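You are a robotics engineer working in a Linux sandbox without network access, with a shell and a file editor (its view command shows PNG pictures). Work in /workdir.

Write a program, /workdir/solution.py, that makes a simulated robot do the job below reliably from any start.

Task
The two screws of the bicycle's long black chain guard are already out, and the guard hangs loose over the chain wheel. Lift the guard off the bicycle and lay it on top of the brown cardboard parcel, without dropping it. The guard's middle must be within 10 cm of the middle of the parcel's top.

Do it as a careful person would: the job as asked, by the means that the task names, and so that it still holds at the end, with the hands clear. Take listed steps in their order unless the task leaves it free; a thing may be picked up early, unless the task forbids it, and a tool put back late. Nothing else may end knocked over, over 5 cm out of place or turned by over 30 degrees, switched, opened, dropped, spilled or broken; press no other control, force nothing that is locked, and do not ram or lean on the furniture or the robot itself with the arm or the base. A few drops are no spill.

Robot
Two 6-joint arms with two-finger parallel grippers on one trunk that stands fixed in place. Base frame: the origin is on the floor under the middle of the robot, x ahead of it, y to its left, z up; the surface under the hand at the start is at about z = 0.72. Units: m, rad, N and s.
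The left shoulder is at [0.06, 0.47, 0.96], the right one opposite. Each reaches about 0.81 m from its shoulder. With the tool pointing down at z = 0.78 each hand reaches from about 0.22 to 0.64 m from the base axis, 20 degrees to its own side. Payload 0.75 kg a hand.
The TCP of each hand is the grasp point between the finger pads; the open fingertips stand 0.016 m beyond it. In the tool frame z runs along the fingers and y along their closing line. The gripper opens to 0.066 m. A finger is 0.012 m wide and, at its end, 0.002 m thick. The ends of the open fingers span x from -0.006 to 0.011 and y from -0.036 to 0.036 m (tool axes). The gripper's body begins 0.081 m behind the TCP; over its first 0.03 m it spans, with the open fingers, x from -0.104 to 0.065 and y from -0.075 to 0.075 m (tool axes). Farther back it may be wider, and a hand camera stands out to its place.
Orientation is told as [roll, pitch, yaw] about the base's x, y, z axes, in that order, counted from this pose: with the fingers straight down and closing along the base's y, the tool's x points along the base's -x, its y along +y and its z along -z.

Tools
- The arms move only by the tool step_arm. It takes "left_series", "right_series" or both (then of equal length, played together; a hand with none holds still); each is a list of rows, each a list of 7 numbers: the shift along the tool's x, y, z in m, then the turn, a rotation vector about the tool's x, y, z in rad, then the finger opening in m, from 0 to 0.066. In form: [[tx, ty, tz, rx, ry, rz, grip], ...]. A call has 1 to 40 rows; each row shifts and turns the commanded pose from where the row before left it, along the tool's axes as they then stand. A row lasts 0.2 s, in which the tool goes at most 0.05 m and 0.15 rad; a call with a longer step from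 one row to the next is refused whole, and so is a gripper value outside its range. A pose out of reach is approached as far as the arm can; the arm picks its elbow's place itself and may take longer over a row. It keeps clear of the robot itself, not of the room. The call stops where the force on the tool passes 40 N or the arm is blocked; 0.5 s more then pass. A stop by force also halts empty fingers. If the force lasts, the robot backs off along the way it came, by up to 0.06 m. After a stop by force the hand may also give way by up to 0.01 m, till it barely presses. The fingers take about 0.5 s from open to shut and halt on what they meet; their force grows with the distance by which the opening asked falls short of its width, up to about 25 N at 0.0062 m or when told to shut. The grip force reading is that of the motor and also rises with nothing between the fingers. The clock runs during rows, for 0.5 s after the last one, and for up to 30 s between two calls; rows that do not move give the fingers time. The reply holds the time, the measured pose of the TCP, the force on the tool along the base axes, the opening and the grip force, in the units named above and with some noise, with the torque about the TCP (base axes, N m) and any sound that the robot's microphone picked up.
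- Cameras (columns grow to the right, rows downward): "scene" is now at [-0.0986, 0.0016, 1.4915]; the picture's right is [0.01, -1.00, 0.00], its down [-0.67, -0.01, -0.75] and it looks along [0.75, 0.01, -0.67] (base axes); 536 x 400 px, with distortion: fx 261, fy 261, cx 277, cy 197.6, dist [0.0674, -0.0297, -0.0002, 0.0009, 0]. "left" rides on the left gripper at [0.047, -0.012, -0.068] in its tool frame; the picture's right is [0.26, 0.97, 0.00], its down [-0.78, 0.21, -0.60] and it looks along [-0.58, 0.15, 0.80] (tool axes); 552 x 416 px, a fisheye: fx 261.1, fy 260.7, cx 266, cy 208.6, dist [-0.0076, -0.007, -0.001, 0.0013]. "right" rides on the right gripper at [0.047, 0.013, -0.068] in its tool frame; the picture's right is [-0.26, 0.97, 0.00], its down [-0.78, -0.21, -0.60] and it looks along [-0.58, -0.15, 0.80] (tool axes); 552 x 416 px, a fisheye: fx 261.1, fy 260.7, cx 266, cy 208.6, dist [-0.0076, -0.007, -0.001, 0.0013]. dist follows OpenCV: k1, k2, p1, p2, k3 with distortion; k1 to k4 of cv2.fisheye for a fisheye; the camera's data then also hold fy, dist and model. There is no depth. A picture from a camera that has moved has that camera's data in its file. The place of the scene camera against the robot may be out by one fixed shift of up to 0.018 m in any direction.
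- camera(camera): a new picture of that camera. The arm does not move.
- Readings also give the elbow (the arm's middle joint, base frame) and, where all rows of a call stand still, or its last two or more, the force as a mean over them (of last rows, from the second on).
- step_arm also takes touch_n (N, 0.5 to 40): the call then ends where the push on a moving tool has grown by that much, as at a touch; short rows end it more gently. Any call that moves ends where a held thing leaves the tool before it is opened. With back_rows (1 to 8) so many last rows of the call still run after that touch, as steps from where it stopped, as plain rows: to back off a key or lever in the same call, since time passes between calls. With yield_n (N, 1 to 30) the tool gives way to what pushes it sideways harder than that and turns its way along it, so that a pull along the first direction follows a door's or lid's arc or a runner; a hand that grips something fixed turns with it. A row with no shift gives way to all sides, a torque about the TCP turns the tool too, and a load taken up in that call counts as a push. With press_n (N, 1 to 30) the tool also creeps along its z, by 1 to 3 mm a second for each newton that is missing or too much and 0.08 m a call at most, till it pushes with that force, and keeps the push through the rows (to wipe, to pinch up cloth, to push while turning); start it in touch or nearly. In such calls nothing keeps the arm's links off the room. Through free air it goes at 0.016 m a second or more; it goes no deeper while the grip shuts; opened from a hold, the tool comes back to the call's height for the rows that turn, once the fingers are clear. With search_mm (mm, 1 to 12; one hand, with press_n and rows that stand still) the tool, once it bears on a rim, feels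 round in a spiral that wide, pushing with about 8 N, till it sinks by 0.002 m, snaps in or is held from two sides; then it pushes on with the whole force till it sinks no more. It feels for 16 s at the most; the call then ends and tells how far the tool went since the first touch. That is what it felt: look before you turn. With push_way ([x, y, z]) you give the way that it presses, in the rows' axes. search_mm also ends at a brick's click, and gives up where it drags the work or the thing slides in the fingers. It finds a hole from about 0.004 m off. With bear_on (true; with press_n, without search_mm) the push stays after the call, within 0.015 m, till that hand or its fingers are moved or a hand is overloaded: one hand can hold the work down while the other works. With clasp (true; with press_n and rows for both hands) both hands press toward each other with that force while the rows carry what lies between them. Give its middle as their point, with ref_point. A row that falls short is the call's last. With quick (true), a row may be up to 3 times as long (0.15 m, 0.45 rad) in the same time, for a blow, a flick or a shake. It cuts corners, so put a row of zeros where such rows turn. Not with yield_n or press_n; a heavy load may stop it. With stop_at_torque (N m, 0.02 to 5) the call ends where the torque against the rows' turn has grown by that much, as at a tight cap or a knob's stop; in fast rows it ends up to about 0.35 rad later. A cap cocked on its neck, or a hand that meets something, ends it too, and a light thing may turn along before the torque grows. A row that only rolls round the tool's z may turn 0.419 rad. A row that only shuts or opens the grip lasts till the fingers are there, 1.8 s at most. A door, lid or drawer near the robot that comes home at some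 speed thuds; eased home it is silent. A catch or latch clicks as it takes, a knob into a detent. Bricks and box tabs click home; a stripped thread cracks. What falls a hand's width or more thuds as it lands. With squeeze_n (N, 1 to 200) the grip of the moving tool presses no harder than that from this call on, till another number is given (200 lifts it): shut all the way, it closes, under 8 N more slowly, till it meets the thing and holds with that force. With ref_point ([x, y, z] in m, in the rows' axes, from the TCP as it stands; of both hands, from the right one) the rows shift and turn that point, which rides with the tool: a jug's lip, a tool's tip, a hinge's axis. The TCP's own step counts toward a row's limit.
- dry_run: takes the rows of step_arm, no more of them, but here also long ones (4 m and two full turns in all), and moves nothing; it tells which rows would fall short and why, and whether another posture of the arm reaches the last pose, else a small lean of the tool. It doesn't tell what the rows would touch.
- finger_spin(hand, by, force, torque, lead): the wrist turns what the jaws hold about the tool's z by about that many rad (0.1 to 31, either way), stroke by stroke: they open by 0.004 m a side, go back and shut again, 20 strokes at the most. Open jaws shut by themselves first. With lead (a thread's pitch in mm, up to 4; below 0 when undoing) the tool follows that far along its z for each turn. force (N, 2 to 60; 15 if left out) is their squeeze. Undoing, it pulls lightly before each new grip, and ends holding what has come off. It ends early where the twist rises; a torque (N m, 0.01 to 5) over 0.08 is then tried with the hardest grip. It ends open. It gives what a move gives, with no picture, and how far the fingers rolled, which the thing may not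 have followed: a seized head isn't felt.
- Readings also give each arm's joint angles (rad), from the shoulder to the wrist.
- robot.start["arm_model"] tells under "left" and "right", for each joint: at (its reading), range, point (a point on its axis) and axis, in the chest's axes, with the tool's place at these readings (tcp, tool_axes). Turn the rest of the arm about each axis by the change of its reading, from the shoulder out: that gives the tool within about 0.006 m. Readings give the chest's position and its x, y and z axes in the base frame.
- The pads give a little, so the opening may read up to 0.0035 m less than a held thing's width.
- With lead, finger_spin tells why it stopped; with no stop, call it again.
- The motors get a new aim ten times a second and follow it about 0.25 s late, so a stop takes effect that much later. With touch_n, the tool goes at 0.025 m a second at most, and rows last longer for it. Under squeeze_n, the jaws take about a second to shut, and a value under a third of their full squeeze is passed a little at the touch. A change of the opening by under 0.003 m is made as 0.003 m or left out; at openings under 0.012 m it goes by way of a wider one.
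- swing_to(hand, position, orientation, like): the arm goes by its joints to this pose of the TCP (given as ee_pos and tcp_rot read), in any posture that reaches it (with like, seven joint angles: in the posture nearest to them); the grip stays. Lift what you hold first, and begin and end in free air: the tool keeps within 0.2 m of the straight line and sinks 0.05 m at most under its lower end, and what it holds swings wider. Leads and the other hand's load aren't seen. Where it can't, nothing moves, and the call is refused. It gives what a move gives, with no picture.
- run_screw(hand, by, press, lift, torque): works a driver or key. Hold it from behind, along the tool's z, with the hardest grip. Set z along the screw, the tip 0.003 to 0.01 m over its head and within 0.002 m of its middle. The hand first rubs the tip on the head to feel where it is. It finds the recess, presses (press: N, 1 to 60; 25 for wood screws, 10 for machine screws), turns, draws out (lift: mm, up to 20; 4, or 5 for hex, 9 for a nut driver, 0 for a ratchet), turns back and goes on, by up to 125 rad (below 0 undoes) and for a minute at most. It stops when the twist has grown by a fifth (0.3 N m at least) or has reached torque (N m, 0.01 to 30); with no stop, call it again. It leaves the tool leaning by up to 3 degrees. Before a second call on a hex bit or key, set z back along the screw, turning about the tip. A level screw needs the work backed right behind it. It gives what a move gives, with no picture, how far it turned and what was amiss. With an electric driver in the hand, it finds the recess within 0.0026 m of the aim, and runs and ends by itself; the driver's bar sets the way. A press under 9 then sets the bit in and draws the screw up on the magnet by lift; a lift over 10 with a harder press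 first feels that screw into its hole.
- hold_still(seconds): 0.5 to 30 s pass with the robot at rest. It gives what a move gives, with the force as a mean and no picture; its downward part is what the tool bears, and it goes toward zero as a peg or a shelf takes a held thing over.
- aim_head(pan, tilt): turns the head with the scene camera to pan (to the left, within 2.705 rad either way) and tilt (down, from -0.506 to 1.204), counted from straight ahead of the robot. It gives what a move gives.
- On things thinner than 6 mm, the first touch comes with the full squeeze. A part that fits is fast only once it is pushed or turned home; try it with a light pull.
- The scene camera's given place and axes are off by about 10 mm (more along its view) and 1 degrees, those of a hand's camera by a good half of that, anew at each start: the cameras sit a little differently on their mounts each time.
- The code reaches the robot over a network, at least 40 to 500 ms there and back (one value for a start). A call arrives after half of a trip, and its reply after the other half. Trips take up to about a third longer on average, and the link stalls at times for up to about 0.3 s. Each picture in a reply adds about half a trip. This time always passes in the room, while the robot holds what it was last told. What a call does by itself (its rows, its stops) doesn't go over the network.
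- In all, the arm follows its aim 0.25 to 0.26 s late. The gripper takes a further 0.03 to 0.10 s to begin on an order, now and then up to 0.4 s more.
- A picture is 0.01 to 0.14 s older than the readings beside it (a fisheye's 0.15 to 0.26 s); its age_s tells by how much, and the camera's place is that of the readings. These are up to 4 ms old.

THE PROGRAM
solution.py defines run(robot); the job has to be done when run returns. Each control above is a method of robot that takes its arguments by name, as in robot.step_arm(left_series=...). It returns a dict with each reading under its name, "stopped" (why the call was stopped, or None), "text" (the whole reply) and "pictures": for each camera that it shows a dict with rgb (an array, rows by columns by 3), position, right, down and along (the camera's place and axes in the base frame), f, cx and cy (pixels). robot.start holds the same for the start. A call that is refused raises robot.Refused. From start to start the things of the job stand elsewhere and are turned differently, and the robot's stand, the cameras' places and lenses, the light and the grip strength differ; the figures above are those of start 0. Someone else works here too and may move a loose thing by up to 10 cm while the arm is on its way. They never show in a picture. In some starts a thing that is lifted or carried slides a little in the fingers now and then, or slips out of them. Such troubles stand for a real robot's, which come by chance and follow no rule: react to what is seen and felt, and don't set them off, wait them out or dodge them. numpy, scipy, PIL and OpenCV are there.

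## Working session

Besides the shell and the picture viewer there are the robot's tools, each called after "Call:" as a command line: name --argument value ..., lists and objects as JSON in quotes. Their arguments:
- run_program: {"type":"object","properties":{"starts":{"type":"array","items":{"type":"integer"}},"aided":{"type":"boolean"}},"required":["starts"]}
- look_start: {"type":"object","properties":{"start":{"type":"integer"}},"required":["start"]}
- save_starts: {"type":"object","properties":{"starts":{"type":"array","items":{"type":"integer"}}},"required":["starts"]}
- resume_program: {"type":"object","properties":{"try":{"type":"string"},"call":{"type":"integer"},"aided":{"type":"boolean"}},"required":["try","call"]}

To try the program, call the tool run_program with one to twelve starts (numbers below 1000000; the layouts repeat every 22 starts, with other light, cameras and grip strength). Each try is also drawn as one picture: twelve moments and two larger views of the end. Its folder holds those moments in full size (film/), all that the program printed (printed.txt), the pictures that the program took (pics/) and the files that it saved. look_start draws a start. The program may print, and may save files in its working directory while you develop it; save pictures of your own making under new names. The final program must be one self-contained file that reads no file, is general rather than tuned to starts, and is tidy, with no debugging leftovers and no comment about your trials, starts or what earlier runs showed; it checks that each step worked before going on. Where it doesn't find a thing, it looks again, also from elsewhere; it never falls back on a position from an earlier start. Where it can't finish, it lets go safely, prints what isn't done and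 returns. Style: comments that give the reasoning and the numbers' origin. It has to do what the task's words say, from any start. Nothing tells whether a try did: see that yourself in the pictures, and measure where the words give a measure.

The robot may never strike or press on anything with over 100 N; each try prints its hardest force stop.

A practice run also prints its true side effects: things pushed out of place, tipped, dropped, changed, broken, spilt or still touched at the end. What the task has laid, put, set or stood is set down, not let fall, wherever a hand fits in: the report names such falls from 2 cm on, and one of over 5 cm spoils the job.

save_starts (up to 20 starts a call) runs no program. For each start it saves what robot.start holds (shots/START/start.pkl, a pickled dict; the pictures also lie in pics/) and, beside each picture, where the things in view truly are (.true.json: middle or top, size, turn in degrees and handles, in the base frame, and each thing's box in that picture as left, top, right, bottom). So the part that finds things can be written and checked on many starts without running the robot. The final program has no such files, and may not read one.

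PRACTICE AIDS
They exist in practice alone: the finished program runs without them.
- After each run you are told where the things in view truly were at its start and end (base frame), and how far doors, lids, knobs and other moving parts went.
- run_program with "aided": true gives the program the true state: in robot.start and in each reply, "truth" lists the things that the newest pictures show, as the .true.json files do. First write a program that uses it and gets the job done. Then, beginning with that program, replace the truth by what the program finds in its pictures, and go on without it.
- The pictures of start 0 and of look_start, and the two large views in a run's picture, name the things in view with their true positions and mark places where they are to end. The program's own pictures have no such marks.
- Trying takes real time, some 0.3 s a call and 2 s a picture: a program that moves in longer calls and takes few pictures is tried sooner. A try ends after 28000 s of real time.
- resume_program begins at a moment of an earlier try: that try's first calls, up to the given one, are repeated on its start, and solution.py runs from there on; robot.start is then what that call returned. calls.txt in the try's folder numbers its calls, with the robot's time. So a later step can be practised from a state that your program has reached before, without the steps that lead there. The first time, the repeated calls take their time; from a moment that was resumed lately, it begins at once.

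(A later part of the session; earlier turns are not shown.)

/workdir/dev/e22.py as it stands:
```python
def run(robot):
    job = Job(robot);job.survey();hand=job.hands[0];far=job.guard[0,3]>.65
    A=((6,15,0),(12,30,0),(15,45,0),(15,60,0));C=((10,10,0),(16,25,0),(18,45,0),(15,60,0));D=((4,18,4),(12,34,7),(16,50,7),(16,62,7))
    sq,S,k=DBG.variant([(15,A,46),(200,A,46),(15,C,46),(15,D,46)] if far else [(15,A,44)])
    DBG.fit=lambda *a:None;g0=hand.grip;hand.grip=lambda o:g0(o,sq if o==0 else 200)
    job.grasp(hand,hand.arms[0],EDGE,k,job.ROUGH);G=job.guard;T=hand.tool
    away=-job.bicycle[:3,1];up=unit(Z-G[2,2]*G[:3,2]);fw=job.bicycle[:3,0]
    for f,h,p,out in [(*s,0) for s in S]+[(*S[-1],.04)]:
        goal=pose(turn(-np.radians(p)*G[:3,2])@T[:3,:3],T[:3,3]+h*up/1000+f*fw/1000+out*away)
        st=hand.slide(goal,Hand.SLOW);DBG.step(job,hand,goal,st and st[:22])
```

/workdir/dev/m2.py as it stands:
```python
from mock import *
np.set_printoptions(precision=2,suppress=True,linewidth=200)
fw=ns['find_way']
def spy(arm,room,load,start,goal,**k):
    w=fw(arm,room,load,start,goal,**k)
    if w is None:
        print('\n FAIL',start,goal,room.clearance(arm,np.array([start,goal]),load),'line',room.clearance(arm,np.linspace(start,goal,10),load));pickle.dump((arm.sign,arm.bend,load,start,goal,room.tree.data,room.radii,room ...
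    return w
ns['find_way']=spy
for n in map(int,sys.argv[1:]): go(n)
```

Call:
run_program --starts '[9,31,53,75,12]' --aided true

```text
start 9: the program ran to its end; ended at 44 s after 27 calls; force stops 0; side effects: none; picture: runs/033_start9/film.png
truly, at the start (base frame, m): chain guard middle [0.705, 0.223, 1.022], turned -92.0 degrees; parcel middle [0.556, -0.077, 0.795], turned -148.0 degrees; stand catch middle [0.68, 0.631, 1.092], turned to -0.0 degrees (shut 0.0, open 90.0); rear guard bracket middle [0.699, 0.337, 1.11], turned to 0.0 degrees (shut 0.0, open 0.0); front wheel middle [0.722, -0.521, 1.063], turned to -0.6 degrees (shut 0.0, open 360.0); rear sprocket middle [0.715, 0.597, 1.112], turned to -2.3 degrees (shut 0.0, open 360.0); right pedal middle [0.612, 0.232, 0.942], turned to 0.0 degrees (shut 0.0, open 360.0)
truly, at the end (base frame, m): chain guard middle [0.713, 0.176, 0.935], turned -110.0 degrees; parcel middle [0.556, -0.077, 0.795], turned -148.0 degrees; rear brake stirrup middle [0.759, 0.242, 1.053], slid to -0.0 (shut 0.0, open 0.004); pedal crank middle [0.748, 0.097, 1.058], turned to -7.1 degrees (shut 0.0, open 360.0); rear guard bracket middle [0.699, 0.337, 1.11], turned to -0.0 degrees (shut 0.0, open 0.0); right pedal middle [0.612, 0.219, 0.928], turned to 0.1 degrees (shut 0.0, open 360.0); long brake rod middle [0.738, -0.085, 1.269], slid to -0.0 (shut -0.001, open 0.005); bicycle middle [0.761, 0.324, 1.34], turned -90.0 degrees; left pedal middle [0.91, -0.025, 1.188], turned to 0.1 degrees (shut 0.0, open 360.0); rear sprocket middle [0.714, 0.597, 1.112], turned to -17.0 degrees (shut 0.0, open 360.0); rear wheel middle [0.761, 0.597, 1.112], turned to 0.0 degrees (shut 0.0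, open 360.0); front wheel middle [0.721, -0.521, 1.062], turned to -0.6 degrees (shut 0.0, open 360.0)
truly, parts that move: stand catch turns from 0 (shut) to 90 (open) degrees: -0 at the start, -0 to -0 on the way, -0 at the end; rear guard bracket turns from 0 (shut) to 0 (open) degrees: 0 at the start, 0 to 0 on the way, -0 at the end; front wheel turns from 0 (shut) to 360 (open) degrees: -0.6 at the start, -0.6 to -0.6 on the way, -0.6 at the end; rear sprocket turns from 0 (shut) to 360 (open) degrees: -2.3 at the start, -17 to -2.3 on the way, -17 at the end; right pedal turns from 0 (shut) to 360 (open) degrees: 0 at the start, 0 to 0.1 on the way, 0.1 at the end; rear brake stirrup slides from 0 (shut) to 4 (open) mm: -0 at the start, -0 to -0 on the way, -0 at the end; pedal crank turns from 0 (shut) to 360 (open) degrees: -1 at the start, -7.1 to -1 on the way, -7.1 at the end; rear wheel turns from 0 (shut) to 360 (open) degrees: 0 at the start, 0 to 0 on the way, 0 at the end
[0] survey [ 707  228 1030] [567 -78]
variant (15, ((6, 15, 0), (12, 30, 0), (15, 45, 0), (15, 60, 0)), 46)
 [  1   6 -10] [0 2 1] w40 [ 705  223 1022] -92 107 [0.866, 1.178] cr-1.5
 [ 2  4 -6] [1 0 0] w38 [ 705  220 1041] -93 111 [0.901, 1.182] cr-1.5
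 stopped in row 6 (left[ -7 -15   4] [-1  0 -1] w16 [708 179 952] -95 97 [0.7, 1.204] cr-6.9
 [ 4  5 -1] [0 0 1] w0 [713 176 935] -109 104 [0.686, 1.184] cr-7.1
 [ 1  1 -5] [0 0 0] w0 [713 176 935] -110 104 [0.686, 1.184] cr-7.1

start 31: the program ran to its end; ended at 52 s after 28 calls; force stops 2, the hardest at 40 N; side effects: chain guard is still touched; picture: runs/033_start31/film.png
truly, at the start (base frame, m): chain guard middle [0.705, 0.223, 1.022], turned -92.0 degrees; parcel middle [0.556, -0.077, 0.795], turned -148.0 degrees; stand catch middle [0.68, 0.631, 1.092], turned to -0.0 degrees (shut 0.0, open 90.0); rear guard bracket middle [0.699, 0.337, 1.11], turned to 0.0 degrees (shut 0.0, open 0.0); front wheel middle [0.722, -0.521, 1.063], turned to -0.6 degrees (shut 0.0, open 360.0); rear sprocket middle [0.715, 0.597, 1.112], turned to -2.3 degrees (shut 0.0, open 360.0); right pedal middle [0.612, 0.232, 0.942], turned to 0.0 degrees (shut 0.0, open 360.0)
truly, at the end (base frame, m): chain guard middle [0.669, 0.205, 1.086], turned -93.0 degrees; parcel middle [0.556, -0.077, 0.795], turned -148.0 degrees; rear brake stirrup middle [0.759, 0.242, 1.053], slid to -0.0 (shut 0.0, open 0.004); pedal crank middle [0.749, 0.097, 1.058], turned to -13.6 degrees (shut 0.0, open 360.0); rear guard bracket middle [0.699, 0.337, 1.11], turned to -0.0 degrees (shut 0.0, open 0.0); right pedal middle [0.612, 0.203, 0.915], turned to 0.0 degrees (shut 0.0, open 360.0); long brake rod middle [0.739, -0.085, 1.269], slid to -0.0 (shut -0.001, open 0.005); bicycle middle [0.762, 0.324, 1.34], turned -90.0 degrees; left pedal middle [0.911, -0.009, 1.201], turned to 0.0 degrees (shut 0.0, open 360.0); rear sprocket middle [0.715,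 0.597, 1.112], turned to -32.6 degrees (shut 0.0, open 360.0); front wheel middle [0.722, -0.521, 1.062], turned to -0.6 degrees (shut 0.0, open 360.0); rear wheel middle [0.762, 0.597, 1.112], turned to 0.0 degrees (shut 0.0, open 360.0)
truly, parts that move: stand catch turns from 0 (shut) to 90 (open) degrees: -0 at the start, -0 to -0 on the way, -0 at the end; rear guard bracket turns from 0 (shut) to 0 (open) degrees: 0 at the start, 0 to 0 on the way, -0 at the end; front wheel turns from 0 (shut) to 360 (open) degrees: -0.6 at the start, -0.6 to -0.6 on the way, -0.6 at the end; rear sprocket turns from 0 (shut) to 360 (open) degrees: -2.3 at the start, -32.7 to -2.3 on the way, -32.6 at the end; right pedal turns from 0 (shut) to 360 (open) degrees: 0 at the start, 0 to 0 on the way, 0 at the end; rear brake stirrup slides from 0 (shut) to 4 (open) mm: -0 at the start, -0 to -0 on the way, -0 at the end; pedal crank turns from 0 (shut) to 360 (open) degrees: -1 at the start, -13.6 to -1 on the way, -13.6 at the end; rear wheel turns from 0 (shut) to 360 (open) degrees: 0 at the start, 0 to 0 on the way, 0 at the end
[0] survey [ 703  224 1023] [558 -82]
variant (200, ((6, 15, 0), (12, 30, 0), (15, 45, 0), (15, 60, 0)), 46)
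 [  2   7 -14] [1 1 1] w39 [ 705  224 1022] -93 109 [0.866, 1.178] cr-4.7
 [  2  11 -19] [3 2 0] w35 [ 708  224 1031] -94 116 [0.885, 1.178] cr-13.6
 [ 1  0 -9] [ 1  0 -1] w36 [ 705  214 1058] -95 118 [0.932, 1.184] cr-13.6
 [  0 -11  -2] [-2  0  0] w29 [ 711  194 1079] -93 127 [0.912, 1.245] cr-13.6
 [-2 -1  6] [-1  0  1] w29 [ 669  205 1086] -93 128 [0.922, 1.25] cr-13.6

start 53: the program ran to its end; ended at 46 s after 28 calls; force stops 0; side effects: chain guard is still touched; picture: runs/033_start53/film.png
truly, at the start (base frame, m): chain guard middle [0.705, 0.223, 1.022], turned -92.0 degrees; parcel middle [0.556, -0.077, 0.795], turned -148.0 degrees; stand catch middle [0.68, 0.631, 1.092], turned to -0.0 degrees (shut 0.0, open 90.0); rear guard bracket middle [0.699, 0.337, 1.11], turned to 0.0 degrees (shut 0.0, open 0.0); front wheel middle [0.722, -0.521, 1.063], turned to -0.6 degrees (shut 0.0, open 360.0); rear sprocket middle [0.715, 0.597, 1.112], turned to -2.3 degrees (shut 0.0, open 360.0); right pedal middle [0.612, 0.232, 0.942], turned to 0.0 degrees (shut 0.0, open 360.0)
truly, at the end (base frame, m): chain guard middle [0.686, 0.189, 1.056], turned -111.0 degrees; parcel middle [0.556, -0.077, 0.795], turned -148.0 degrees; pedal crank middle [0.749, 0.097, 1.058], turned to -1.5 degrees (shut 0.0, open 360.0); rear brake stirrup middle [0.759, 0.242, 1.053], slid to -0.0 (shut 0.0, open 0.004); rear guard bracket middle [0.699, 0.337, 1.11], turned to -0.0 degrees (shut 0.0, open 0.0); right pedal middle [0.612, 0.231, 0.941], turned to 0.0 degrees (shut 0.0, open 360.0); long brake rod middle [0.739, -0.085, 1.269], slid to -0.0 (shut -0.001, open 0.005); bicycle middle [0.762, 0.324, 1.34], turned -90.0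 degrees; left pedal middle [0.911, -0.037, 1.176], turned to 0.0 degrees (shut 0.0, open 360.0); rear sprocket middle [0.715, 0.597, 1.112], turned to -3.7 degrees (shut 0.0, open 360.0); front wheel middle [0.722, -0.521, 1.062], turned to -0.6 degrees (shut 0.0, open 360.0); rear wheel middle [0.762, 0.597, 1.112], turned to 0.0 degrees (shut 0.0, open 360.0)
truly, parts that move: stand catch turns from 0 (shut) to 90 (open) degrees: -0 at the start, -0 to -0 on the way, -0 at the end; rear guard bracket turns from 0 (shut) to 0 (open) degrees: 0 at the start, 0 to 0 on the way, -0 at the end; front wheel turns from 0 (shut) to 360 (open) degrees: -0.6 at the start, -0.6 to -0.6 on the way, -0.6 at the end; rear sprocket turns from 0 (shut) to 360 (open) degrees: -2.3 at the start, -3.7 to -2.3 on the way, -3.7 at the end; right pedal turns from 0 (shut) to 360 (open) degrees: 0 at the start, 0 to 0 on the way, 0 at the end; rear brake stirrup slides from 0 (shut) to 4 (open) mm: -0 at the start, -0 to -0 on the way, -0 at the end; pedal crank turns from 0 (shut) to 360 (open) degrees: -1 at the start, -1.5 to -1 on the way, -1.5 at the end; rear wheel turns from 0 (shut) to 360 (open) degrees: 0 at the start, 0 to 0 on the way, 0 at the end
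[0] survey [ 695  218 1015] [549 -82]
variant (15, ((10, 10, 0), (16, 25, 0), (18, 45, 0), (15, 60, 0)), 46)
 [ 3 10 -9] [1 1 1] w41 [ 706  223 1022] -92 106 [0.865, 1.178] cr-1.5
 [ 2  6 -8] [1 1 0] w39 [ 705  221 1033] -92 108 [0.885, 1.181] cr-1.5
 [ 0 -3 -8] [0 1 0] w37 [ 703  211 1050] -94 111 [0.901, 1.199] cr-1.5
 [ -4 -13   0] [-1  0 -1] w33 [ 712  190 1052] -97 118 [0.851, 1.254] cr-1.5
 [-1 -2  3] [0 0 0] w32 [ 686  189 1056] -111 122 [0.851, 1.261] cr-1.5

start 75: the program ran to its end; ended at 64 s after 33 calls; force stops 7, the hardest at 40 N; side effects: chain guard is still touched; picture: runs/033_start75/film.png
truly, at the start (base frame, m): chain guard middle [0.705, 0.223, 1.022], turned -92.0 degrees; parcel middle [0.556, -0.077, 0.795], turned -148.0 degrees; stand catch middle [0.68, 0.631, 1.092], turned to -0.0 degrees (shut 0.0, open 90.0); rear guard bracket middle [0.699, 0.337, 1.11], turned to 0.0 degrees (shut 0.0, open 0.0); front wheel middle [0.722, -0.521, 1.063], turned to -0.6 degrees (shut 0.0, open 360.0); rear sprocket middle [0.715, 0.597, 1.112], turned to -2.3 degrees (shut 0.0, open 360.0); right pedal middle [0.612, 0.232, 0.942], turned to 0.0 degrees (shut 0.0, open 360.0)
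truly, at the end (base frame, m): chain guard middle [0.673, 0.216, 1.063], turned -90.0 degrees; parcel middle [0.556, -0.077, 0.795], turned -148.0 degrees; pedal crank middle [0.749, 0.097, 1.058], turned to -17.3 degrees (shut 0.0, open 360.0); rear brake stirrup middle [0.759, 0.242, 1.053], slid to -0.0 (shut 0.0, open 0.004); rear guard bracket middle [0.699, 0.337, 1.11], turned to -0.0 degrees (shut 0.0, open 0.0); right pedal middle [0.612, 0.194, 0.909], turned to 0.0 degrees (shut 0.0, open 360.0); long brake rod middle [0.739, -0.085, 1.269], slid to -0.0 (shut -0.001, open 0.005); left pedal middle [0.911, 0.0, 1.207], turned to 0.0 degrees (shut 0.0, open 360.0); bicycle middle [0.762, 0.324, 1.34], turned -90.0 degrees; rear sprocket middle [0.715, 0.597, 1.113], turned to -41.4 degrees (shut 0.0, open 360.0); front wheel middle [0.721, -0.521, 1.062], turned to -0.6 degrees (shut 0.0, open 360.0); rear wheel middle [0.762, 0.597, 1.112], turned to 0.0 degrees (shut 0.0, open 360.0)
truly, parts that move: stand catch turns from 0 (shut) to 90 (open) degrees: -0 at the start, -0 to -0 on the way, -0 at the end; rear guard bracket turns from 0 (shut) to 0 (open) degrees: 0 at the start, 0 to 0 on the way, -0 at the end; front wheel turns from 0 (shut) to 360 (open) degrees: -0.6 at the start, -0.6 to -0.6 on the way, -0.6 at the end; rear sprocket turns from 0 (shut) to 360 (open) degrees: -2.3 at the start, -41.4 to -2.3 on the way, -41.4 at the end; right pedal turns from 0 (shut) to 360 (open) degrees: 0 at the start, 0 to 0 on the way, 0 at the end; rear brake stirrup slides from 0 (shut) to 4 (open) mm: -0 at the start, -0 to -0 on the way, -0 at the end; pedal crank turns from 0 (shut) to 360 (open) degrees: -1 at the start, -17.3 to -1 on the way,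 -17.3 at the end; rear wheel turns from 0 (shut) to 360 (open) degrees: 0 at the start, 0 to 0 on the way, 0 at the end
[0] survey [ 709  228 1029] [560 -71]
variant (15, ((4, 18, 4), (12, 34, 7), (16, 50, 7), (16, 62, 7)), 46)
 [  3   5 -16] [0 2 1] w40 [ 705  223 1022] -92 107 [0.865, 1.178] cr-1.8
 [  1   5 -12] [1 1 0] w36 [ 706  220 1040] -93 113 [0.898, 1.183] cr-3.1
 stopped in row 11 (lef[ -1   3 -18] [ 1  2 -1] w35 [ 703  214 1050] -94 116 [0.909, 1.191] cr-3.1
 out of reach[  1   3 -30] [ 1  2 -1] w35 [ 703  214 1050] -94 116 [0.909, 1.191] cr-3.1
 [  3  -1 -21] [1 2 0] w30 [ 673  216 1063] -90 129 [0.941, 1.185] cr-17.3

start 12: the program ran to its end; ended at 48 s after 24 calls; force stops 0; side effects: chain guard is still touched; picture: runs/033_start12/film.png
truly, at the start (base frame, m): chain guard middle [0.555, 0.073, 1.022], turned -92.0 degrees; parcel middle [0.434, -0.14, 0.795], turned 61.0 degrees; stand catch middle [0.53, 0.481, 1.092], turned to -0.0 degrees (shut 0.0, open 90.0); rear sprocket middle [0.565, 0.447, 1.112], turned to -2.3 degrees (shut 0.0, open 360.0); rear wheel middle [0.612, 0.447, 1.112], turned to 0.0 degrees (shut 0.0, open 360.0); front wheel middle [0.572, -0.671, 1.063], turned to -0.6 degrees (shut 0.0, open 360.0); rear guard bracket middle [0.549, 0.187, 1.11], turned to 0.0 degrees (shut 0.0, open 0.0); long brake rod middle [0.589, -0.235, 1.269], slid to -0.0 (shut -0.001, open 0.005); upper bell crank middle [0.59, -0.375, 1.423], turned to -0.0 degrees (shut -3.0, open 15.0); bicycle stand middle [0.611, 0.43, 0.887], turned to -0.0 degrees (shut 0.0, open 72.0)
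truly, at the end (base frame, m): chain guard middle [0.532, 0.051, 1.063], turned -100.0 degrees; parcel middle [0.434, -0.14, 0.795], turned 61.0 degrees; pedal crank middle [0.599, -0.053, 1.058], turned to -1.6 degrees (shut 0.0, open 360.0); rear brake stirrup middle [0.609, 0.092, 1.053], slid to -0.0 (shut 0.0, open 0.004); rear guard bracket middle [0.549, 0.187, 1.11], turned to -0.0 degrees (shut 0.0, open 0.0); front guard bracket middle [0.558, -0.15, 1.087], turned to 0.0 degrees (shut 0.0, open 0.0); right pedal middle [0.462, 0.081, 0.941], turned to 0.0 degrees (shut 0.0, open 360.0); long brake rod middle [0.589, -0.235, 1.269], slid to -0.0 (shut -0.001, open 0.005); bicycle middle [0.612, 0.174, 1.34], turned -90.0 degrees; front wheel middle [0.572, -0.671, 1.062], turned to -0.6 degrees (shut 0.0, open 360.0); left pedal middle [0.761, -0.187, 1.176], turned to 0.0 degrees (shut 0.0, open 360.0); front brake stirrup middle [0.588, -0.498, 1.406], slid to -0.0 (shut 0.0, open 0.004); upper bell crank middle [0.59, -0.375, 1.423], turned to -0.0 degrees (shut -3.0, open 15.0); rear sprocket middle [0.565, 0.447, 1.112], turned to -3.7 degrees (shut 0.0, open 360.0); rear wheel middle [0.612, 0.447, 1.112], turned to 0.0 degrees (shut 0.0, open 360.0)
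truly, parts that move: stand catch turns from 0 (shut) to 90 (open) degrees: -0 at the start, -0 to -0 on the way, -0 at the end; rear sprocket turns from 0 (shut) to 360 (open) degrees: -2.3 at the start, -3.8 to -2.3 on the way, -3.7 at the end; rear wheel turns from 0 (shut) to 360 (open) degrees: 0 at the start, 0 to 0 on the way, 0 at the end; front wheel turns from 0 (shut) to 360 (open) degrees: -0.6 at the start, -0.6 to -0.6 on the way, -0.6 at the end; rear guard bracket turns from 0 (shut) to 0 (open) degrees: 0 at the start, 0 to 0 on the way, -0 at the end; long brake rod slides from -1 (shut) to 5 (open) mm: -0 at the start, -0 to -0 on the way, -0 at the end; upper bell crank turns from -3 (shut) to 15 (open) degrees: -0 at the start, -0 to -0 on the way, -0 at the end; bicycle stand turns from 0 (shut) to 72 (open) degrees: -0 at the start, -0 to -0 on the way, -0 at the end
[0] survey [ 550   68 1029] [ 424 -151]
variant (15, ((6, 15, 0), (12, 30, 0), (15, 45, 0), (15, 60, 0)), 44)
 [  4   6 -14] [1 2 1] w41 [ 555   73 1022] -92 106 [0.865, 1.178] cr-1.5
 [-3 -2 -1] [1 0 0] w36 [ 554   67 1044] -94 114 [0.901, 1.187] cr-1.6
 [-3 -4  3] [-1  0  0] w32 [ 565   51 1049] -95 122 [0.865, 1.232] cr-1.6
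 [ 0 -1 -2] [0 0 0] w32 [ 565   55 1059] -95 124 [0.879, 1.239] cr-1.6
 [ 2 -1  0] [0 0 0] w31 [ 532   51 1063] -100 126 [0.883, 1.242] cr-1.6
```

```bash
cd /workdir/dev; wc -l p*.py dbgrun.py e22.py mock.py m2.py; cat mk.sh; cat p7_plan.py
```

```text
   82 p1_geom.py
  223 p2_view.py
  121 p3_models.py
  103 p3b_models.py
  159 p4_arm.py
  115 p5_find.py
  146 p6_hand.py
  168 p7_plan.py
  296 p8_job.py
   36 dbgrun.py
   10 e22.py
   46 mock.py
   10 m2.py
 1515 total
cd /workdir/dev; cat p1_geom.py p2_view.py p3_models.py p3b_models.py p4_arm.py p5_find.py p6_hand.py p7_plan.py p8_job.py "$@" > ../solution.py


# ---------------------------------------------------------------- choosing grasps and places

def fingers_at(tip, way, line):
    """Both tool poses whose fingers end at `tip`, point this way and close along this line."""
    # The middle of the fingers' ends lies at x = 0.003, z = 0.017 in the tool frame.
    return [pose(axes(way, side * np.asarray(line)), tip) @ pose(position=[-0.003, 0, -0.017])
            for side in (1, -1)]


class Grasps:
    """A family of grasps in the guard's frame. Rows: cost, tools before and after closing."""

    def __init__(self, opening, widths, rolls, looks, rows):
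        self.opening, self.widths = opening, widths     # going in, and the range once it holds
        self.looks = pose(position=looks)               # where the tool stops to look on its way in
        self.rolls = np.radians(rolls)                  # at which it lays the guard down
        costs, before, after = zip(*rows)
        self.costs, self.tools = np.repeat(costs, len(before[0])), np.concatenate(before)
        self.held = inverse(np.concatenate(after))


def edge_grasps():
    """One finger on the face and one on the flange's rim, from the flange's side.

    On the bicycle the only room for the inner finger is at x = 0.04, between the chain stay
    and the chain wheel, and only with the hand tilted well off the chain. The camera has to
    look towards the nose: the plain tail does not show where along the guard the hand is.
    """
    rows = []
    for tilt in np.radians([22, 25, 29, 33]):
        for lean in np.radians(np.arange(-60, 41, 4)):
            square = np.array([np.sin(lean), -np.cos(lean), 0])
            way = np.cos(tilt) * square - np.sin(tilt) * Z
            line = -np.cos(tilt) * Z - np.sin(tilt) * np.minimum(square, 0)
            # The inner finger passes the rim at 7 mm and reaches 17 mm beyond it.
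            depth = 0.017 / np.cos(lean) ** 0.3
            tip = [0.04, Guard.TOP, Guard.RIM] + axes(way, line) @ [0, -0.022, depth]
            rows.append((((tilt - 0.44) / 0.15) ** 2 + ((lean - 0.2) / 0.8) ** 2, fingers_at(tip, way, line)[:1],
                         fingers_at([0.04, Guard.TOP, 0] + depth * square, square, -Z)[:1]))
    return Grasps(0.058, (0.024, 0.048), [25, 30, 35, 40], [[0, -0.06, -0.1], [0, 0, -0.055], [0, 0, -0.022]], rows)


def flange_grasps():
    """The flange pinched from the hollow side, 20 of its 30 mm deep."""
    rows = []
    for x in np.arange(-0.02, 0.08, 0.015):
        for lean in np.radians(np.arange(-48, 49, 12)):
            tools = fingers_at([x, Guard.TOP - 0.001, Guard.RIM + 0.02], [np.tan(lean), 0, 1], Y)
            rows.append((((x - Guard.WEIGHT[0]) / 0.05) ** 2 + (lean / 0.9) ** 2, tools, tools))
    return Grasps(0.034, (0.0012, 0.008), [180], [[0, 0, -0.11], [0, 0, -0.04]], rows)


def belly_grasps():
    """The plate pinched 27 mm deep from its free edge, opposite a hand with the edge grasp."""
    rows = []
    for lean in np.radians(np.arange(-40, 41, 10)):
        tools = fingers_at([Guard.WEIGHT[0], 0.014, Guard.FACE], [np.tan(lean), 1, 0], Z)[:1]
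        rows.append(((lean / 0.7) ** 2, tools, tools))
    return Grasps(0.04, (0.0012, 0.008), [210, 220, 230], [[0, 0.06, -0.11], [0, 0, -0.05]], rows)


EDGE, FLANGE, BELLY = edge_grasps(), flange_grasps(), belly_grasps()
HOVER = 0.06                        # from here the hand camera sees guard and parcel together


def tight(gap, least, ample):
    """A cost for clearance: none from `ample` on, 2 at `least`, and endless below that."""
    return np.where(gap < least, np.inf, 2 * np.clip((ample - gap) / (ample - least), 0, 1) ** 2)


def effort(start, joints):
    """A cost for the way between two postures."""
    way = np.nan_to_num(np.abs(joints - start).sum(-1), nan=np.inf)
    return 0.2 * way + 0.3 * (joints[..., 4] * start[..., 4] < 0)


def unhooking(roll):
    """Poses of the guard on its way off the bicycle, counted from where it hangs.

    Its nose lies under the front bracket. So its top is tipped outward by `roll`, about the
    line where it rests, and its nose 3 degrees outward; then it rises in its own plane until
    it is above the crank, and comes away.
    """
    tipped = nudged(np.eye(4), [0, 0.003, 0, roll, 0, 0], np.array([0.15, -0.035, Guard.FACE]))
    tipped = nudged(tipped, [0, 0, 0, 0, -0.05, 0], np.array([0.04, 0, 0]))
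    vertical, away, face = Bicycle.HANGING[2, :3], -Bicycle.HANGING[1, :3], tipped[:3, 2]
    up = unit(vertical - (vertical @ face) * face)
    return shifted(tipped, np.outer([0.012, 0.03, 0.055, 0.06], up) + np.outer([0, 0, 0, 0.06], away))


def rate_way_in(arm, room, tools, family, least, ample, then=()):
    """The cost of reaching each of these tool poses by way of the family's looks, and going on."""
    q = arm.solve(np.stack([*(tools @ look for look in family.looks), tools, *then]))
    smooth = np.abs(np.diff(q, axis=0)).max((0, 2)) < 0.9
    q[:, ~smooth] = np.nan
    return 2 * arm.strain(q).max(0) + tight(room.clearance(arm, q, Arm.BODY).min(0), least, ample)


def resting_poses(family, held, opening):
    """Poses of the guard, in the parcel's frame, at which it or a finger just meets the top.

    Face down it lies flat. Face up it rests like a roof on rim and belly, 22 degrees aslant;
    a hand at the flange needs more slant, for its rail to clear the box. The cost is mainly
    the distance from the middle, and how far the guard still has to sink when it is let go.
    """
    fingers = apply(inverse(held), np.vstack(Fingers(opening).hulls()))
    points, spots, poses, costs = np.vstack([GUARD.body, fingers]), np.arange(-0.04, 0.041, 0.02), [], []
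    for roll in family.rolls:
        T = standing(spots, spots, np.radians(np.arange(0, 360, 12)), pose(about(X, roll)))
        at = apply(T, points)
        T[:, 2, 3] = -np.where((np.abs(at[..., :2]) < Parcel.HALF).all(-1), at[..., 2], 1).min(1)
        height = apply(T, Guard.WEIGHT)[:, 2]
        cost = ((T[:, :2, 3] ** 2).sum(1) / 0.04 ** 2 + (height / 0.025) ** 2 + 0.5 * T[:, 1, 0] ** 2)
        poses.append(T[height < 0.032])
        costs.append(cost[height < 0.032])
    return np.concatenate(poses), np.concatenate(costs)


def leaving(tool, family, width):
    """Tool poses on the way out from a guard that has been laid down; the fingers open first.

    Held from the side, the guard lies on the lower pad, which would drag it along. So that
    finger stays put while the other opens, tips up to 50 degrees, steeper than the guard can
    cling, and then slides out level.
    """
    if family is FLANGE:
        return np.stack([tool, backed(tool, 0.02), backed(tool, 0.05)])
    up = tool[..., :3, 1] * np.sign(tool[..., 2:3, 1])
    tip = apply(tool, np.array([0.003, 0, 0.017])) - width / 2 * up
    opened = shifted(tool, (family.opening - width) / 2 * up)
    R = turn(unit(np.cross(Z, up)) * (np.radians(50) - np.arccos(up[..., 2:])))
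    tipped = pose(R, tip - (R @ tip[..., None])[..., 0]) @ opened
    return np.stack([opened, tipped, shifted(tipped, -0.035 * unit(up * [1, 1, 0]))])


def rate_places(arm, room, parcel, family, held, opening):
    """Joint angles that lay the guard on the parcel, and their costs. The room lacks the parcel."""
    poses, costs = resting_poses(family, held, opening)
    tools = parcel @ poses @ inverse(held)
    q = arm.solve(np.concatenate([[shifted(tools, HOVER * Z), tools], leaving(tools, family, opening)]))
    body = (box_gap(apply(tools, Arm.BODY[:, :3]), *PARCEL.box(parcel)) - Arm.BODY[:, 3]).min(1)
    costs = costs + 2 * arm.strain(q).max(0) + tight(body, 0, 0.015)
    good = np.isfinite(costs) & (np.abs(np.diff(q, axis=0)).max((0, 2)) < 0.9)
    gap = np.minimum(room.clearance(arm, q[:2, good], np.vstack([Arm.BODY, GUARD.balls(held)])).min(0),
                     room.clearance(arm, q[-1, good], Arm.BODY))
    return q[1, good], costs[good] + tight(gap, 0.01, 0.05)


def rate_meetings(giver, taker, room, held):
    """Ways to pass the guard in mid-air: rows (cost, giver's arm and joints, taker's arm, grasp)."""
    chance, count, rows = np.random.default_rng(0), 10000, []
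    guards = pose(Rotation.random(count, chance).as_matrix(),
                  chance.uniform([0.25, -0.25, 1.0], [0.5, 0.25, 1.35], (count, 3)))
    tools = guards @ inverse(held)
    for arm in giver.arms:
        q = arm.solve(np.stack([tools, backed(tools, 0.07)]))
        costs = 2 * arm.strain(q).max(0) + effort(giver.q, q[0])
        good = np.flatnonzero(np.isfinite(costs))
        gap = room.clearance(arm, q[0, good], np.vstack([Arm.BODY, GUARD.balls(held)]))
        costs = costs[good] + tight(gap, 0.035, 0.08)
        for other, number in product(taker.arms, range(len(BELLY.tools))):
            total = costs + rate_way_in(other, room, guards[good] @ BELLY.tools[number], BELLY, 0.035, 0.08)
            total += BELLY.costs[number] + effort(taker.q, other.solve(guards[good] @ BELLY.tools[number]))
            rows += [(total[i], arm, q[0, good[i]], other, number)
                     for i in np.argsort(total)[:1] if np.isfinite(total[i])]
    return sorted(rows, key=lambda row: row[0])
```

```bash
cd /workdir/dev; cat p8_job.py; cat e22.py; cat dbgrun.py
```

```text
# ---------------------------------------------------------------- the job

class Job:
    """What is known of the scene, and the steps that change it."""

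    HEAD = np.array([-0.1, 0, 1.49])
    # How far a pose may be out (m, rad): as the head sees it, and as a hand camera last did.
    ROUGH, FINE = [0.018] * 3 + [0.05] * 3, [0.003] * 3 + [0.01] * 3

    def __init__(self, robot):
        self.robot = robot
        self.hands = [Hand(robot, side) for side in HANDS]
        self.bicycle = self.parcel = self.guard = None
        self.holder = self.family = self.held = None    # who has the guard, how, and its pose there
        self.offset = np.zeros(3)                       # the head camera's error, once it is known

    def other(self, hand):
        return self.hands[hand is self.hands[0]]

    def load(self, hand):
        balls = hand.arm.gripper(hand.width)
        return np.vstack([balls, GUARD.balls(self.held)]) if hand is self.holder else balls

    def bulk(self, hand):
        return np.column_stack(hand.arm.balls(hand.q, self.load(hand)))

    def room(self, hand=None, parcel=True):
        """The obstacles for a hand; with no hand, only those that stay where they are."""
        balls = [BICYCLE.balls(self.bicycle)]
        if hand:
            balls += [self.bulk(self.other(hand))] + ([] if self.holder else [GUARD.balls(self.guard)])
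        return Room(np.vstack(balls), [PARCEL.box(self.parcel)] if parcel else [])

    def hangs(self):
        """Whether the guard is upright at the chain wheel."""
        there = inverse(self.bicycle @ Bicycle.HANGING) @ self.guard
        return not self.holder and np.linalg.norm(there[:3, 3]) < 0.08 and there[1, 1] > 0.8

    def laid(self):
        """Whether the guard lies on the parcel; 8 of the 10 cm allowed leave room for error."""
        there = inverse(self.parcel) @ self.guard
        return np.linalg.norm(there[:2, 3]) < 0.08 and abs(there[2, 3]) < 0.05 and abs(there[2, 2]) > 0.8

    # ---- looking

    def overview(self, towards=None):
        """A head-camera picture with the robot itself masked."""
        if towards is not None:
            x, y, z = towards - self.HEAD
            self.robot.aim_head(pan=float(np.arctan2(y, x)), tilt=float(min(np.arctan2(-z, np.hypot(x, y)), 1.1)))
        view = View(self.robot.camera(camera="scene")["pictures"]["scene"])
        view.place = shifted(view.place, self.offset)
        for hand in self.hands:
            view.hide_balls(self.bulk(hand) + [0, 0, 0, 0.015])
        view.hide(np.array([[x, y, 0.9] for x in (0.02, 0.17) for y in np.linspace(-0.58, 0.58, 9)]), 3)
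        return view

    def close_view(self, hand):
        view = hand.look()
        other = self.other(hand)
        view.hide_balls(np.column_stack(other.arm.balls(other.q, other.arm.gripper(other.width))) + [0, 0, 0, 0.004])
        return view

    def survey(self):
        """Finds the bicycle, the parcel and the loose guard, turning the head if need be."""
        parcel = guard = None
        first = None if self.guard is None else self.guard[:3, 3]
        for towards in (first, [0.55, 0, 0.9], [0.45, -0.4, 0.9], [0.45, 0.4, 0.9]):
            view = self.overview(None if towards is None else np.array(towards))
            if self.bicycle is None:
                self.bicycle = find_bicycle(view)
            parcel = find_parcel(view) if parcel is None else parcel
            if self.bicycle is not None and parcel is not None:
                guard = find_guard(view, self.bicycle, self.guard)
            if guard is not None:
                self.parcel, self.guard = parcel, guard
                DBG.survey(self, view)
                return
        raise Setback("the bicycle, the parcel or the guard is not to be seen")

    def sight(self, hand, doubt, pivot):
        """Corrects the guard's pose by a hand-camera picture. Returns how far it was out."""
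        view, hangs = self.close_view(hand), self.hangs()
        seen, support = align(view, LIT_GUARD if hangs else GUARD, self.guard, doubt, pivot)
        DBG.fit('see', hand, view, seen, support, 'lit' if hangs else 'guard')
        if support < 0.6:
            return np.inf
        error, self.guard = apply(seen, pivot) - apply(self.guard, pivot), seen
        if hangs:       # the hand's measure is good to millimetres, the head's to centimetres
            self.offset = self.offset + error
            self.bicycle = shifted(self.bicycle, apply(seen, pivot) - apply(self.bicycle @ Bicycle.HANGING, pivot))
        return np.linalg.norm(error)

    def check_hold(self):
        """Measures where the guard sits in the fingers. Returns the picture."""
        hand = self.holder
        view = self.close_view(hand)
        self.guard = hand.tool @ self.held
        if not hand.holds:
            self.holder = None
            raise Setback("the guard has left the hand")
        pivot = inverse(self.held)[:3, 3]
        seen, support = align(view, GUARD, self.guard, [0.004] * 3 + [0.06] * 3, pivot)
        if support < 0.65:      # it may have slid, or swung about the closing line
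            fits = [align(view, GUARD, hand.tool @ pose(turn(angle * Y)) @ self.held, [0.008] * 3 + [0.12] * 3,
                          pivot, swarm=1200) for angle in np.arange(-0.9, 1, 0.3)]
            seen, support = max(fits + [(seen, support + 0.05)], key=lambda fit: fit[1])
        DBG.fit('hold', hand, view, seen, support)
        if support > 0.6:
            self.guard, self.held = seen, inverse(hand.tool) @ seen
        return view

    # ---- moving

    def expect(self, stopped):
        if stopped:
            raise Setback("the arm stopped: " + stopped)

    def travel(self, hand, arm, joints):
        """Takes a hand round the obstacles to these joint angles."""
        for pace in (Hand.STEADY if hand is self.holder else Hand.FAST, 2 * Hand.SLOW, 2 * Hand.SLOW):
            way = None if np.isnan(joints).any() else find_way(arm, self.room(hand), self.load(hand), hand.q, joints)
            if way is None:
                raise Setback("there is no free way for the arm")
            stopped = hand.travel(way, pace)
            if not hand.dragged(stopped):
                break
        self.expect(stopped)

    def withdraw(self, hand):
        """Opens an empty hand, draws it back along its fingers and takes it to its first place."""
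        if np.abs(hand.q - hand.home).max() > 0.1:
            if hand.opening == 0:
                hand.grip(self.family.opening)
            if self.room(hand).clearance(hand.arm, hand.q, self.load(hand)) < 0.02:
                hand.slide(backed(hand.tool, 0.07), 2 * Hand.SLOW)
            self.travel(hand, hand.arms[int(hand.home[4] < 0)], hand.home)

    def grasp(self, hand, arm, family, number, doubt):
        """Closes in on the guard under the hand camera's eye and takes hold of it."""
        tool, (first, *later) = family.tools[number], family.looks
        hand.grip(family.opening)
        self.travel(hand, arm, arm.solve(self.guard @ tool @ first))
        for _ in range(4):
            out = self.sight(hand, doubt, tool[:3, 3])
            if out < 0.012:
                break
            self.expect(hand.settle(backed(self.guard @ tool @ first, 0.02 * np.isinf(out))))
        else:
            raise Setback("the guard is not where the hand expected it")
        for look in later:
            self.expect(hand.settle(self.guard @ tool @ look))
            if self.sight(hand, self.FINE, tool[:3, 3]) > 0.012:
                raise Setback("the guard is not where the hand expected it")
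        self.expect(hand.settle(self.guard @ tool))
        self.family = family
        hand.grip(0)
        if not family.widths[0] < hand.width < family.widths[1]:
            raise Setback("the fingers missed the guard")
        self.holder, self.held = hand, family.held[number]

    def places(self, hand, family, held, width, start):
        """Rows (cost, arm, joints): the best way to lay the guard down for each wrist bend."""
        rows, room = [], self.room(parcel=False)
        for arm in hand.arms:
            joints, costs = rate_places(arm, room, self.parcel, family, held, width)
            costs = costs + effort(start, joints)
            if np.isfinite(costs).any():
                rows.append((costs.min(), arm, joints[costs.argmin()]))
        return sorted(rows, key=lambda row: row[0])

    # ---- the steps

    def pick(self):
        """Takes the guard with the hand that does it best, the way to the parcel counted in."""
        options, hangs = [], self.hangs()
        for hand in self.hands:
            room = self.room(hand)
            for arm, family in product(hand.arms, [EDGE] if hangs else [FLANGE]):
                tools = self.guard @ family.tools
                out = self.guard @ unhooking(0.1)[:, None] @ inverse(family.held) if hangs else ()
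                costs = (family.costs + rate_way_in(arm, room, tools, family, -0.008, 0.02, out)
                         + 0.5 * effort(hand.q, arm.solve(tools)))
                number = costs.argmin()
                if np.isfinite(costs[number]):
                    later = self.places(hand, family, family.held[number], 0.03, arm.solve(tools[number]))
                    options.append((costs[number] + 0.5 * min([row[0] for row in later] + [6]), hand, arm, family, number))
        if not options:
            raise Setback("no hand can get at the guard")
        _, hand, arm, family, number = min(options, key=lambda option: option[0])
        DBG.say('pick', hand.side, arm.bend, number, np.round([o[0] for o in options], 1))
        self.grasp(hand, arm, family, number, self.ROUGH)
        if hangs:
            self.unhook(hand)
        else:
            self.expect(hand.slide(shifted(hand.tool, 0.05 * Z), Hand.SLOW))

    def unhook(self, hand):
        """Lifts the guard off the bicycle. Too much tip turns the crank, so it starts small."""
        grasped = hand.tool
        for roll in np.radians([6, 10, 14]):
            for goal in self.guard @ unhooking(roll) @ inverse(self.held):
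                stopped = hand.slide(goal, Hand.SLOW)
                DBG.step(self, hand, goal, stopped)
                # Sag alone leaves the hand up to 13 mm low; more than that is the bracket.
                if stopped or goal[2, 3] - hand.tool[2, 3] > 0.017:
                    break
            else:
                return
            if not hand.holds:
                break
            hand.slide(grasped, Hand.SLOW)
        self.holder = None
        raise Setback("the guard did not come free")

    def hand_over(self):
        giver, taker = self.holder, self.other(self.holder)
        meetings = rate_meetings(giver, taker, self.room(), self.held)
        if not meetings:
            raise Setback("the hands cannot meet")
        cost, arm, joints, other, number = meetings[0]
        DBG.say('meet', round(cost, 1), arm.bend, other.bend, number, np.round(arm.links(joints)[0] @ self.held, 2)[:3].T.tolist())
        self.travel(giver, arm, joints)
        self.check_hold()
        self.grasp(taker, other, BELLY, number, [0.012] * 3 + [0.08] * 3)
        giver.grip(EDGE.opening)
        self.expect(giver.slide(backed(giver.tool, 0.07), 2 * Hand.SLOW))
        self.check_hold()
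        self.withdraw(giver)

    def choose_place(self):
        """The holder's best place on the parcel; the other hand takes over if it has to."""
        places = self.places(self.holder, self.family, self.held, self.holder.width, self.holder.q)
        if self.family is EDGE and not (places and places[0][0] < 7):
            self.hand_over()
            return self.choose_place()
        if not places:
            raise Setback("the parcel is out of reach")
        DBG.place(self, places[0][1].links(places[0][2])[0], places[0][0])
        return places[0][1:]

    def lay(self):
        """Carries the guard over the parcel, sets it down and slips the fingers out."""
        self.check_hold()
        for _ in range(4):
            parcel = find_parcel(self.overview(self.parcel[:3, 3]))
            self.parcel = self.parcel if parcel is None else parcel
            arm, joints = self.choose_place()
            hand = self.holder
            self.travel(hand, arm, arm.solve(shifted(arm.links(joints)[0], HOVER * Z)))
            view = self.check_hold()
            view.hide_balls(GUARD.balls(self.guard) + [0, 0, 0, 0.008])
            seen, support = align(view, PARCEL, self.parcel, [0.015, 0.015, 0.008, 0.05, 0.05, 0.06],
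                                  apply(inverse(self.parcel), hand.tool[:3, 3]))
            DBG.fit('parcel', hand, view, seen, support, 'parcel')
            if support > 0.55:
                break
        else:
            raise Setback("the parcel is not under the hand")
        self.parcel = seen
        arm, joints = self.choose_place()
        goal = arm.links(joints)[0]
        self.travel(hand, arm, arm.solve(shifted(goal, 0.04 * Z)))
        self.expect(hand.settle(shifted(goal, 0.025 * Z)))
        stopped = hand.slide(shifted(goal, -0.004 * Z), Hand.SLOW)
        DBG.step(self, hand, goal, stopped)
        self.guard, self.holder, hand.opening = hand.tool @ self.held, None, self.family.opening
        for goal in leaving(hand.tool, self.family, hand.width):
            hand.slide(goal, Hand.SLOW)
        hand.slide(shifted(hand.tool, 0.08 * Z), Hand.STEADY)

    def advance(self):
        """One round from whatever state things are in. Returns whether the job is done."""
        for hand in self.hands:
            if hand is not self.holder:
                self.withdraw(hand)
        if not self.holder:
            self.survey()
            if self.laid():
                return True
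            self.pick()
        self.lay()
        return False


def run(robot):
    job = Job(robot)
    for _ in range(DBG.ROUNDS):
        try:
            if job.advance():
                print("The guard lies on the parcel.")
                return
        except Setback as why:
            print("Setback:", why)
def run(robot):
    job = Job(robot);job.survey();hand=job.hands[0];far=job.guard[0,3]>.65
    A=((6,15,0),(12,30,0),(15,45,0),(15,60,0));C=((10,10,0),(16,25,0),(18,45,0),(15,60,0));D=((4,18,4),(12,34,7),(16,50,7),(16,62,7))
    sq,S,k=DBG.variant([(15,A,46),(200,A,46),(15,C,46),(15,D,46)] if far else [(15,A,44)])
    DBG.fit=lambda *a:None;g0=hand.grip;hand.grip=lambda o:g0(o,sq if o==0 else 200)
    job.grasp(hand,hand.arms[0],EDGE,k,job.ROUGH);G=job.guard;T=hand.tool
    away=-job.bicycle[:3,1];up=unit(Z-G[2,2]*G[:3,2]);fw=job.bicycle[:3,0]
    for f,h,p,out in [(*s,0) for s in S]+[(*S[-1],.04)]:
        goal=pose(turn(-np.radians(p)*G[:3,2])@T[:3,:3],T[:3,3]+h*up/1000+f*fw/1000+out*away)
        st=hand.slide(goal,Hand.SLOW);DBG.step(job,hand,goal,st and st[:22])
import pickle
class DBG:
    LOG=[];ROUNDS=3
    @staticmethod
    def survey(job,v):
        DBG.LOG.append(('survey',v.lens,v.place,v.usable,job.guard,'guard'));pickle.dump(DBG.LOG,open('log.pkl','wb'))
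        print(f'[{len(DBG.LOG)-1}] survey',np.round(1000*job.guard[:3,3]).astype(int),np.round(1000*job.parcel[:2,3]).astype(int))
    @staticmethod
    def say(*a): print(*[str(x)[:110] for x in a])
    @staticmethod
    def fit(tag,hand,v,N,s,m='guard'):
        DBG.LOG.append((tag,v.lens,v.place,v.usable,N,m));pickle.dump(DBG.LOG,open('log.pkl','wb'))
        o=f'[{len(DBG.LOG)-1}] {tag} {s:.2f}'
        if m!='parcel' and hand:
            I=inverse(hand.tool)@N;T=inverse(I)
            o+=f' '+','.join(f'{1000*x:.0f}' for x in T[:3,3])+(' z'+','.join(f'{100*x:.0f}' for x in T[:3,2]) if tag=='hold' else '')
        else: o+=f' {np.round(N[:3,3],3)} tilt{np.degrees(np.arccos(N[2,2])):.0f}'
        print(o)
    @staticmethod
    def place(job,T,c):
        g=inverse(job.parcel)@T@job.held;print(f'place c{c:.1f} at{np.round(1000*g[:3,3]).astype(int)} roll{np.degrees(np.arccos(g[2,2])):.0f} yaw{np.degrees(np.arctan2(g[1,0],g[0,0])):.0f}')
    @staticmethod
    def truth(job):
        if 'truth' in job.robot.start:
            g={t['name']:t for t in job.robot.camera(camera='scene')['truth']}.get('chain guard',{});print('   truth',g.get('centre'),g.get('yaw'),g.get('tilt'),g.get('foot_top_z'))
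    @staticmethod
    def variant(V):
        import os,re
        k=int(re.findall(r'start(\d+)',os.getcwd())[-1])//22;print('variant',V[k%len(V)]);return V[k%len(V)]
    @staticmethod
    def step(job,hand,goal,stopped):
        o=f" {stopped[:60] if stopped else ''}{np.round(1000*(hand.tool[:3,3]-goal[:3,3])).astype(int)} {np.round(np.degrees(turn_of(hand.tool[:3,:3]@goal[:3,:3].T))).astype(int)} w{hand.width*1000:.0f}"
        if 'truth' in job.robot.start:
            t={t['name']:t for t in job.robot.camera(camera='scene')['truth']};g=t.get('chain guard')
            if g: o+=f" {np.round(1000*np.array(g['centre'])).astype(int)} {g['yaw']:.0f} {g['tilt']} {g['foot_top_z']} cr{t.get('pedal crank',{}).get('now')}"
        print(o)
```

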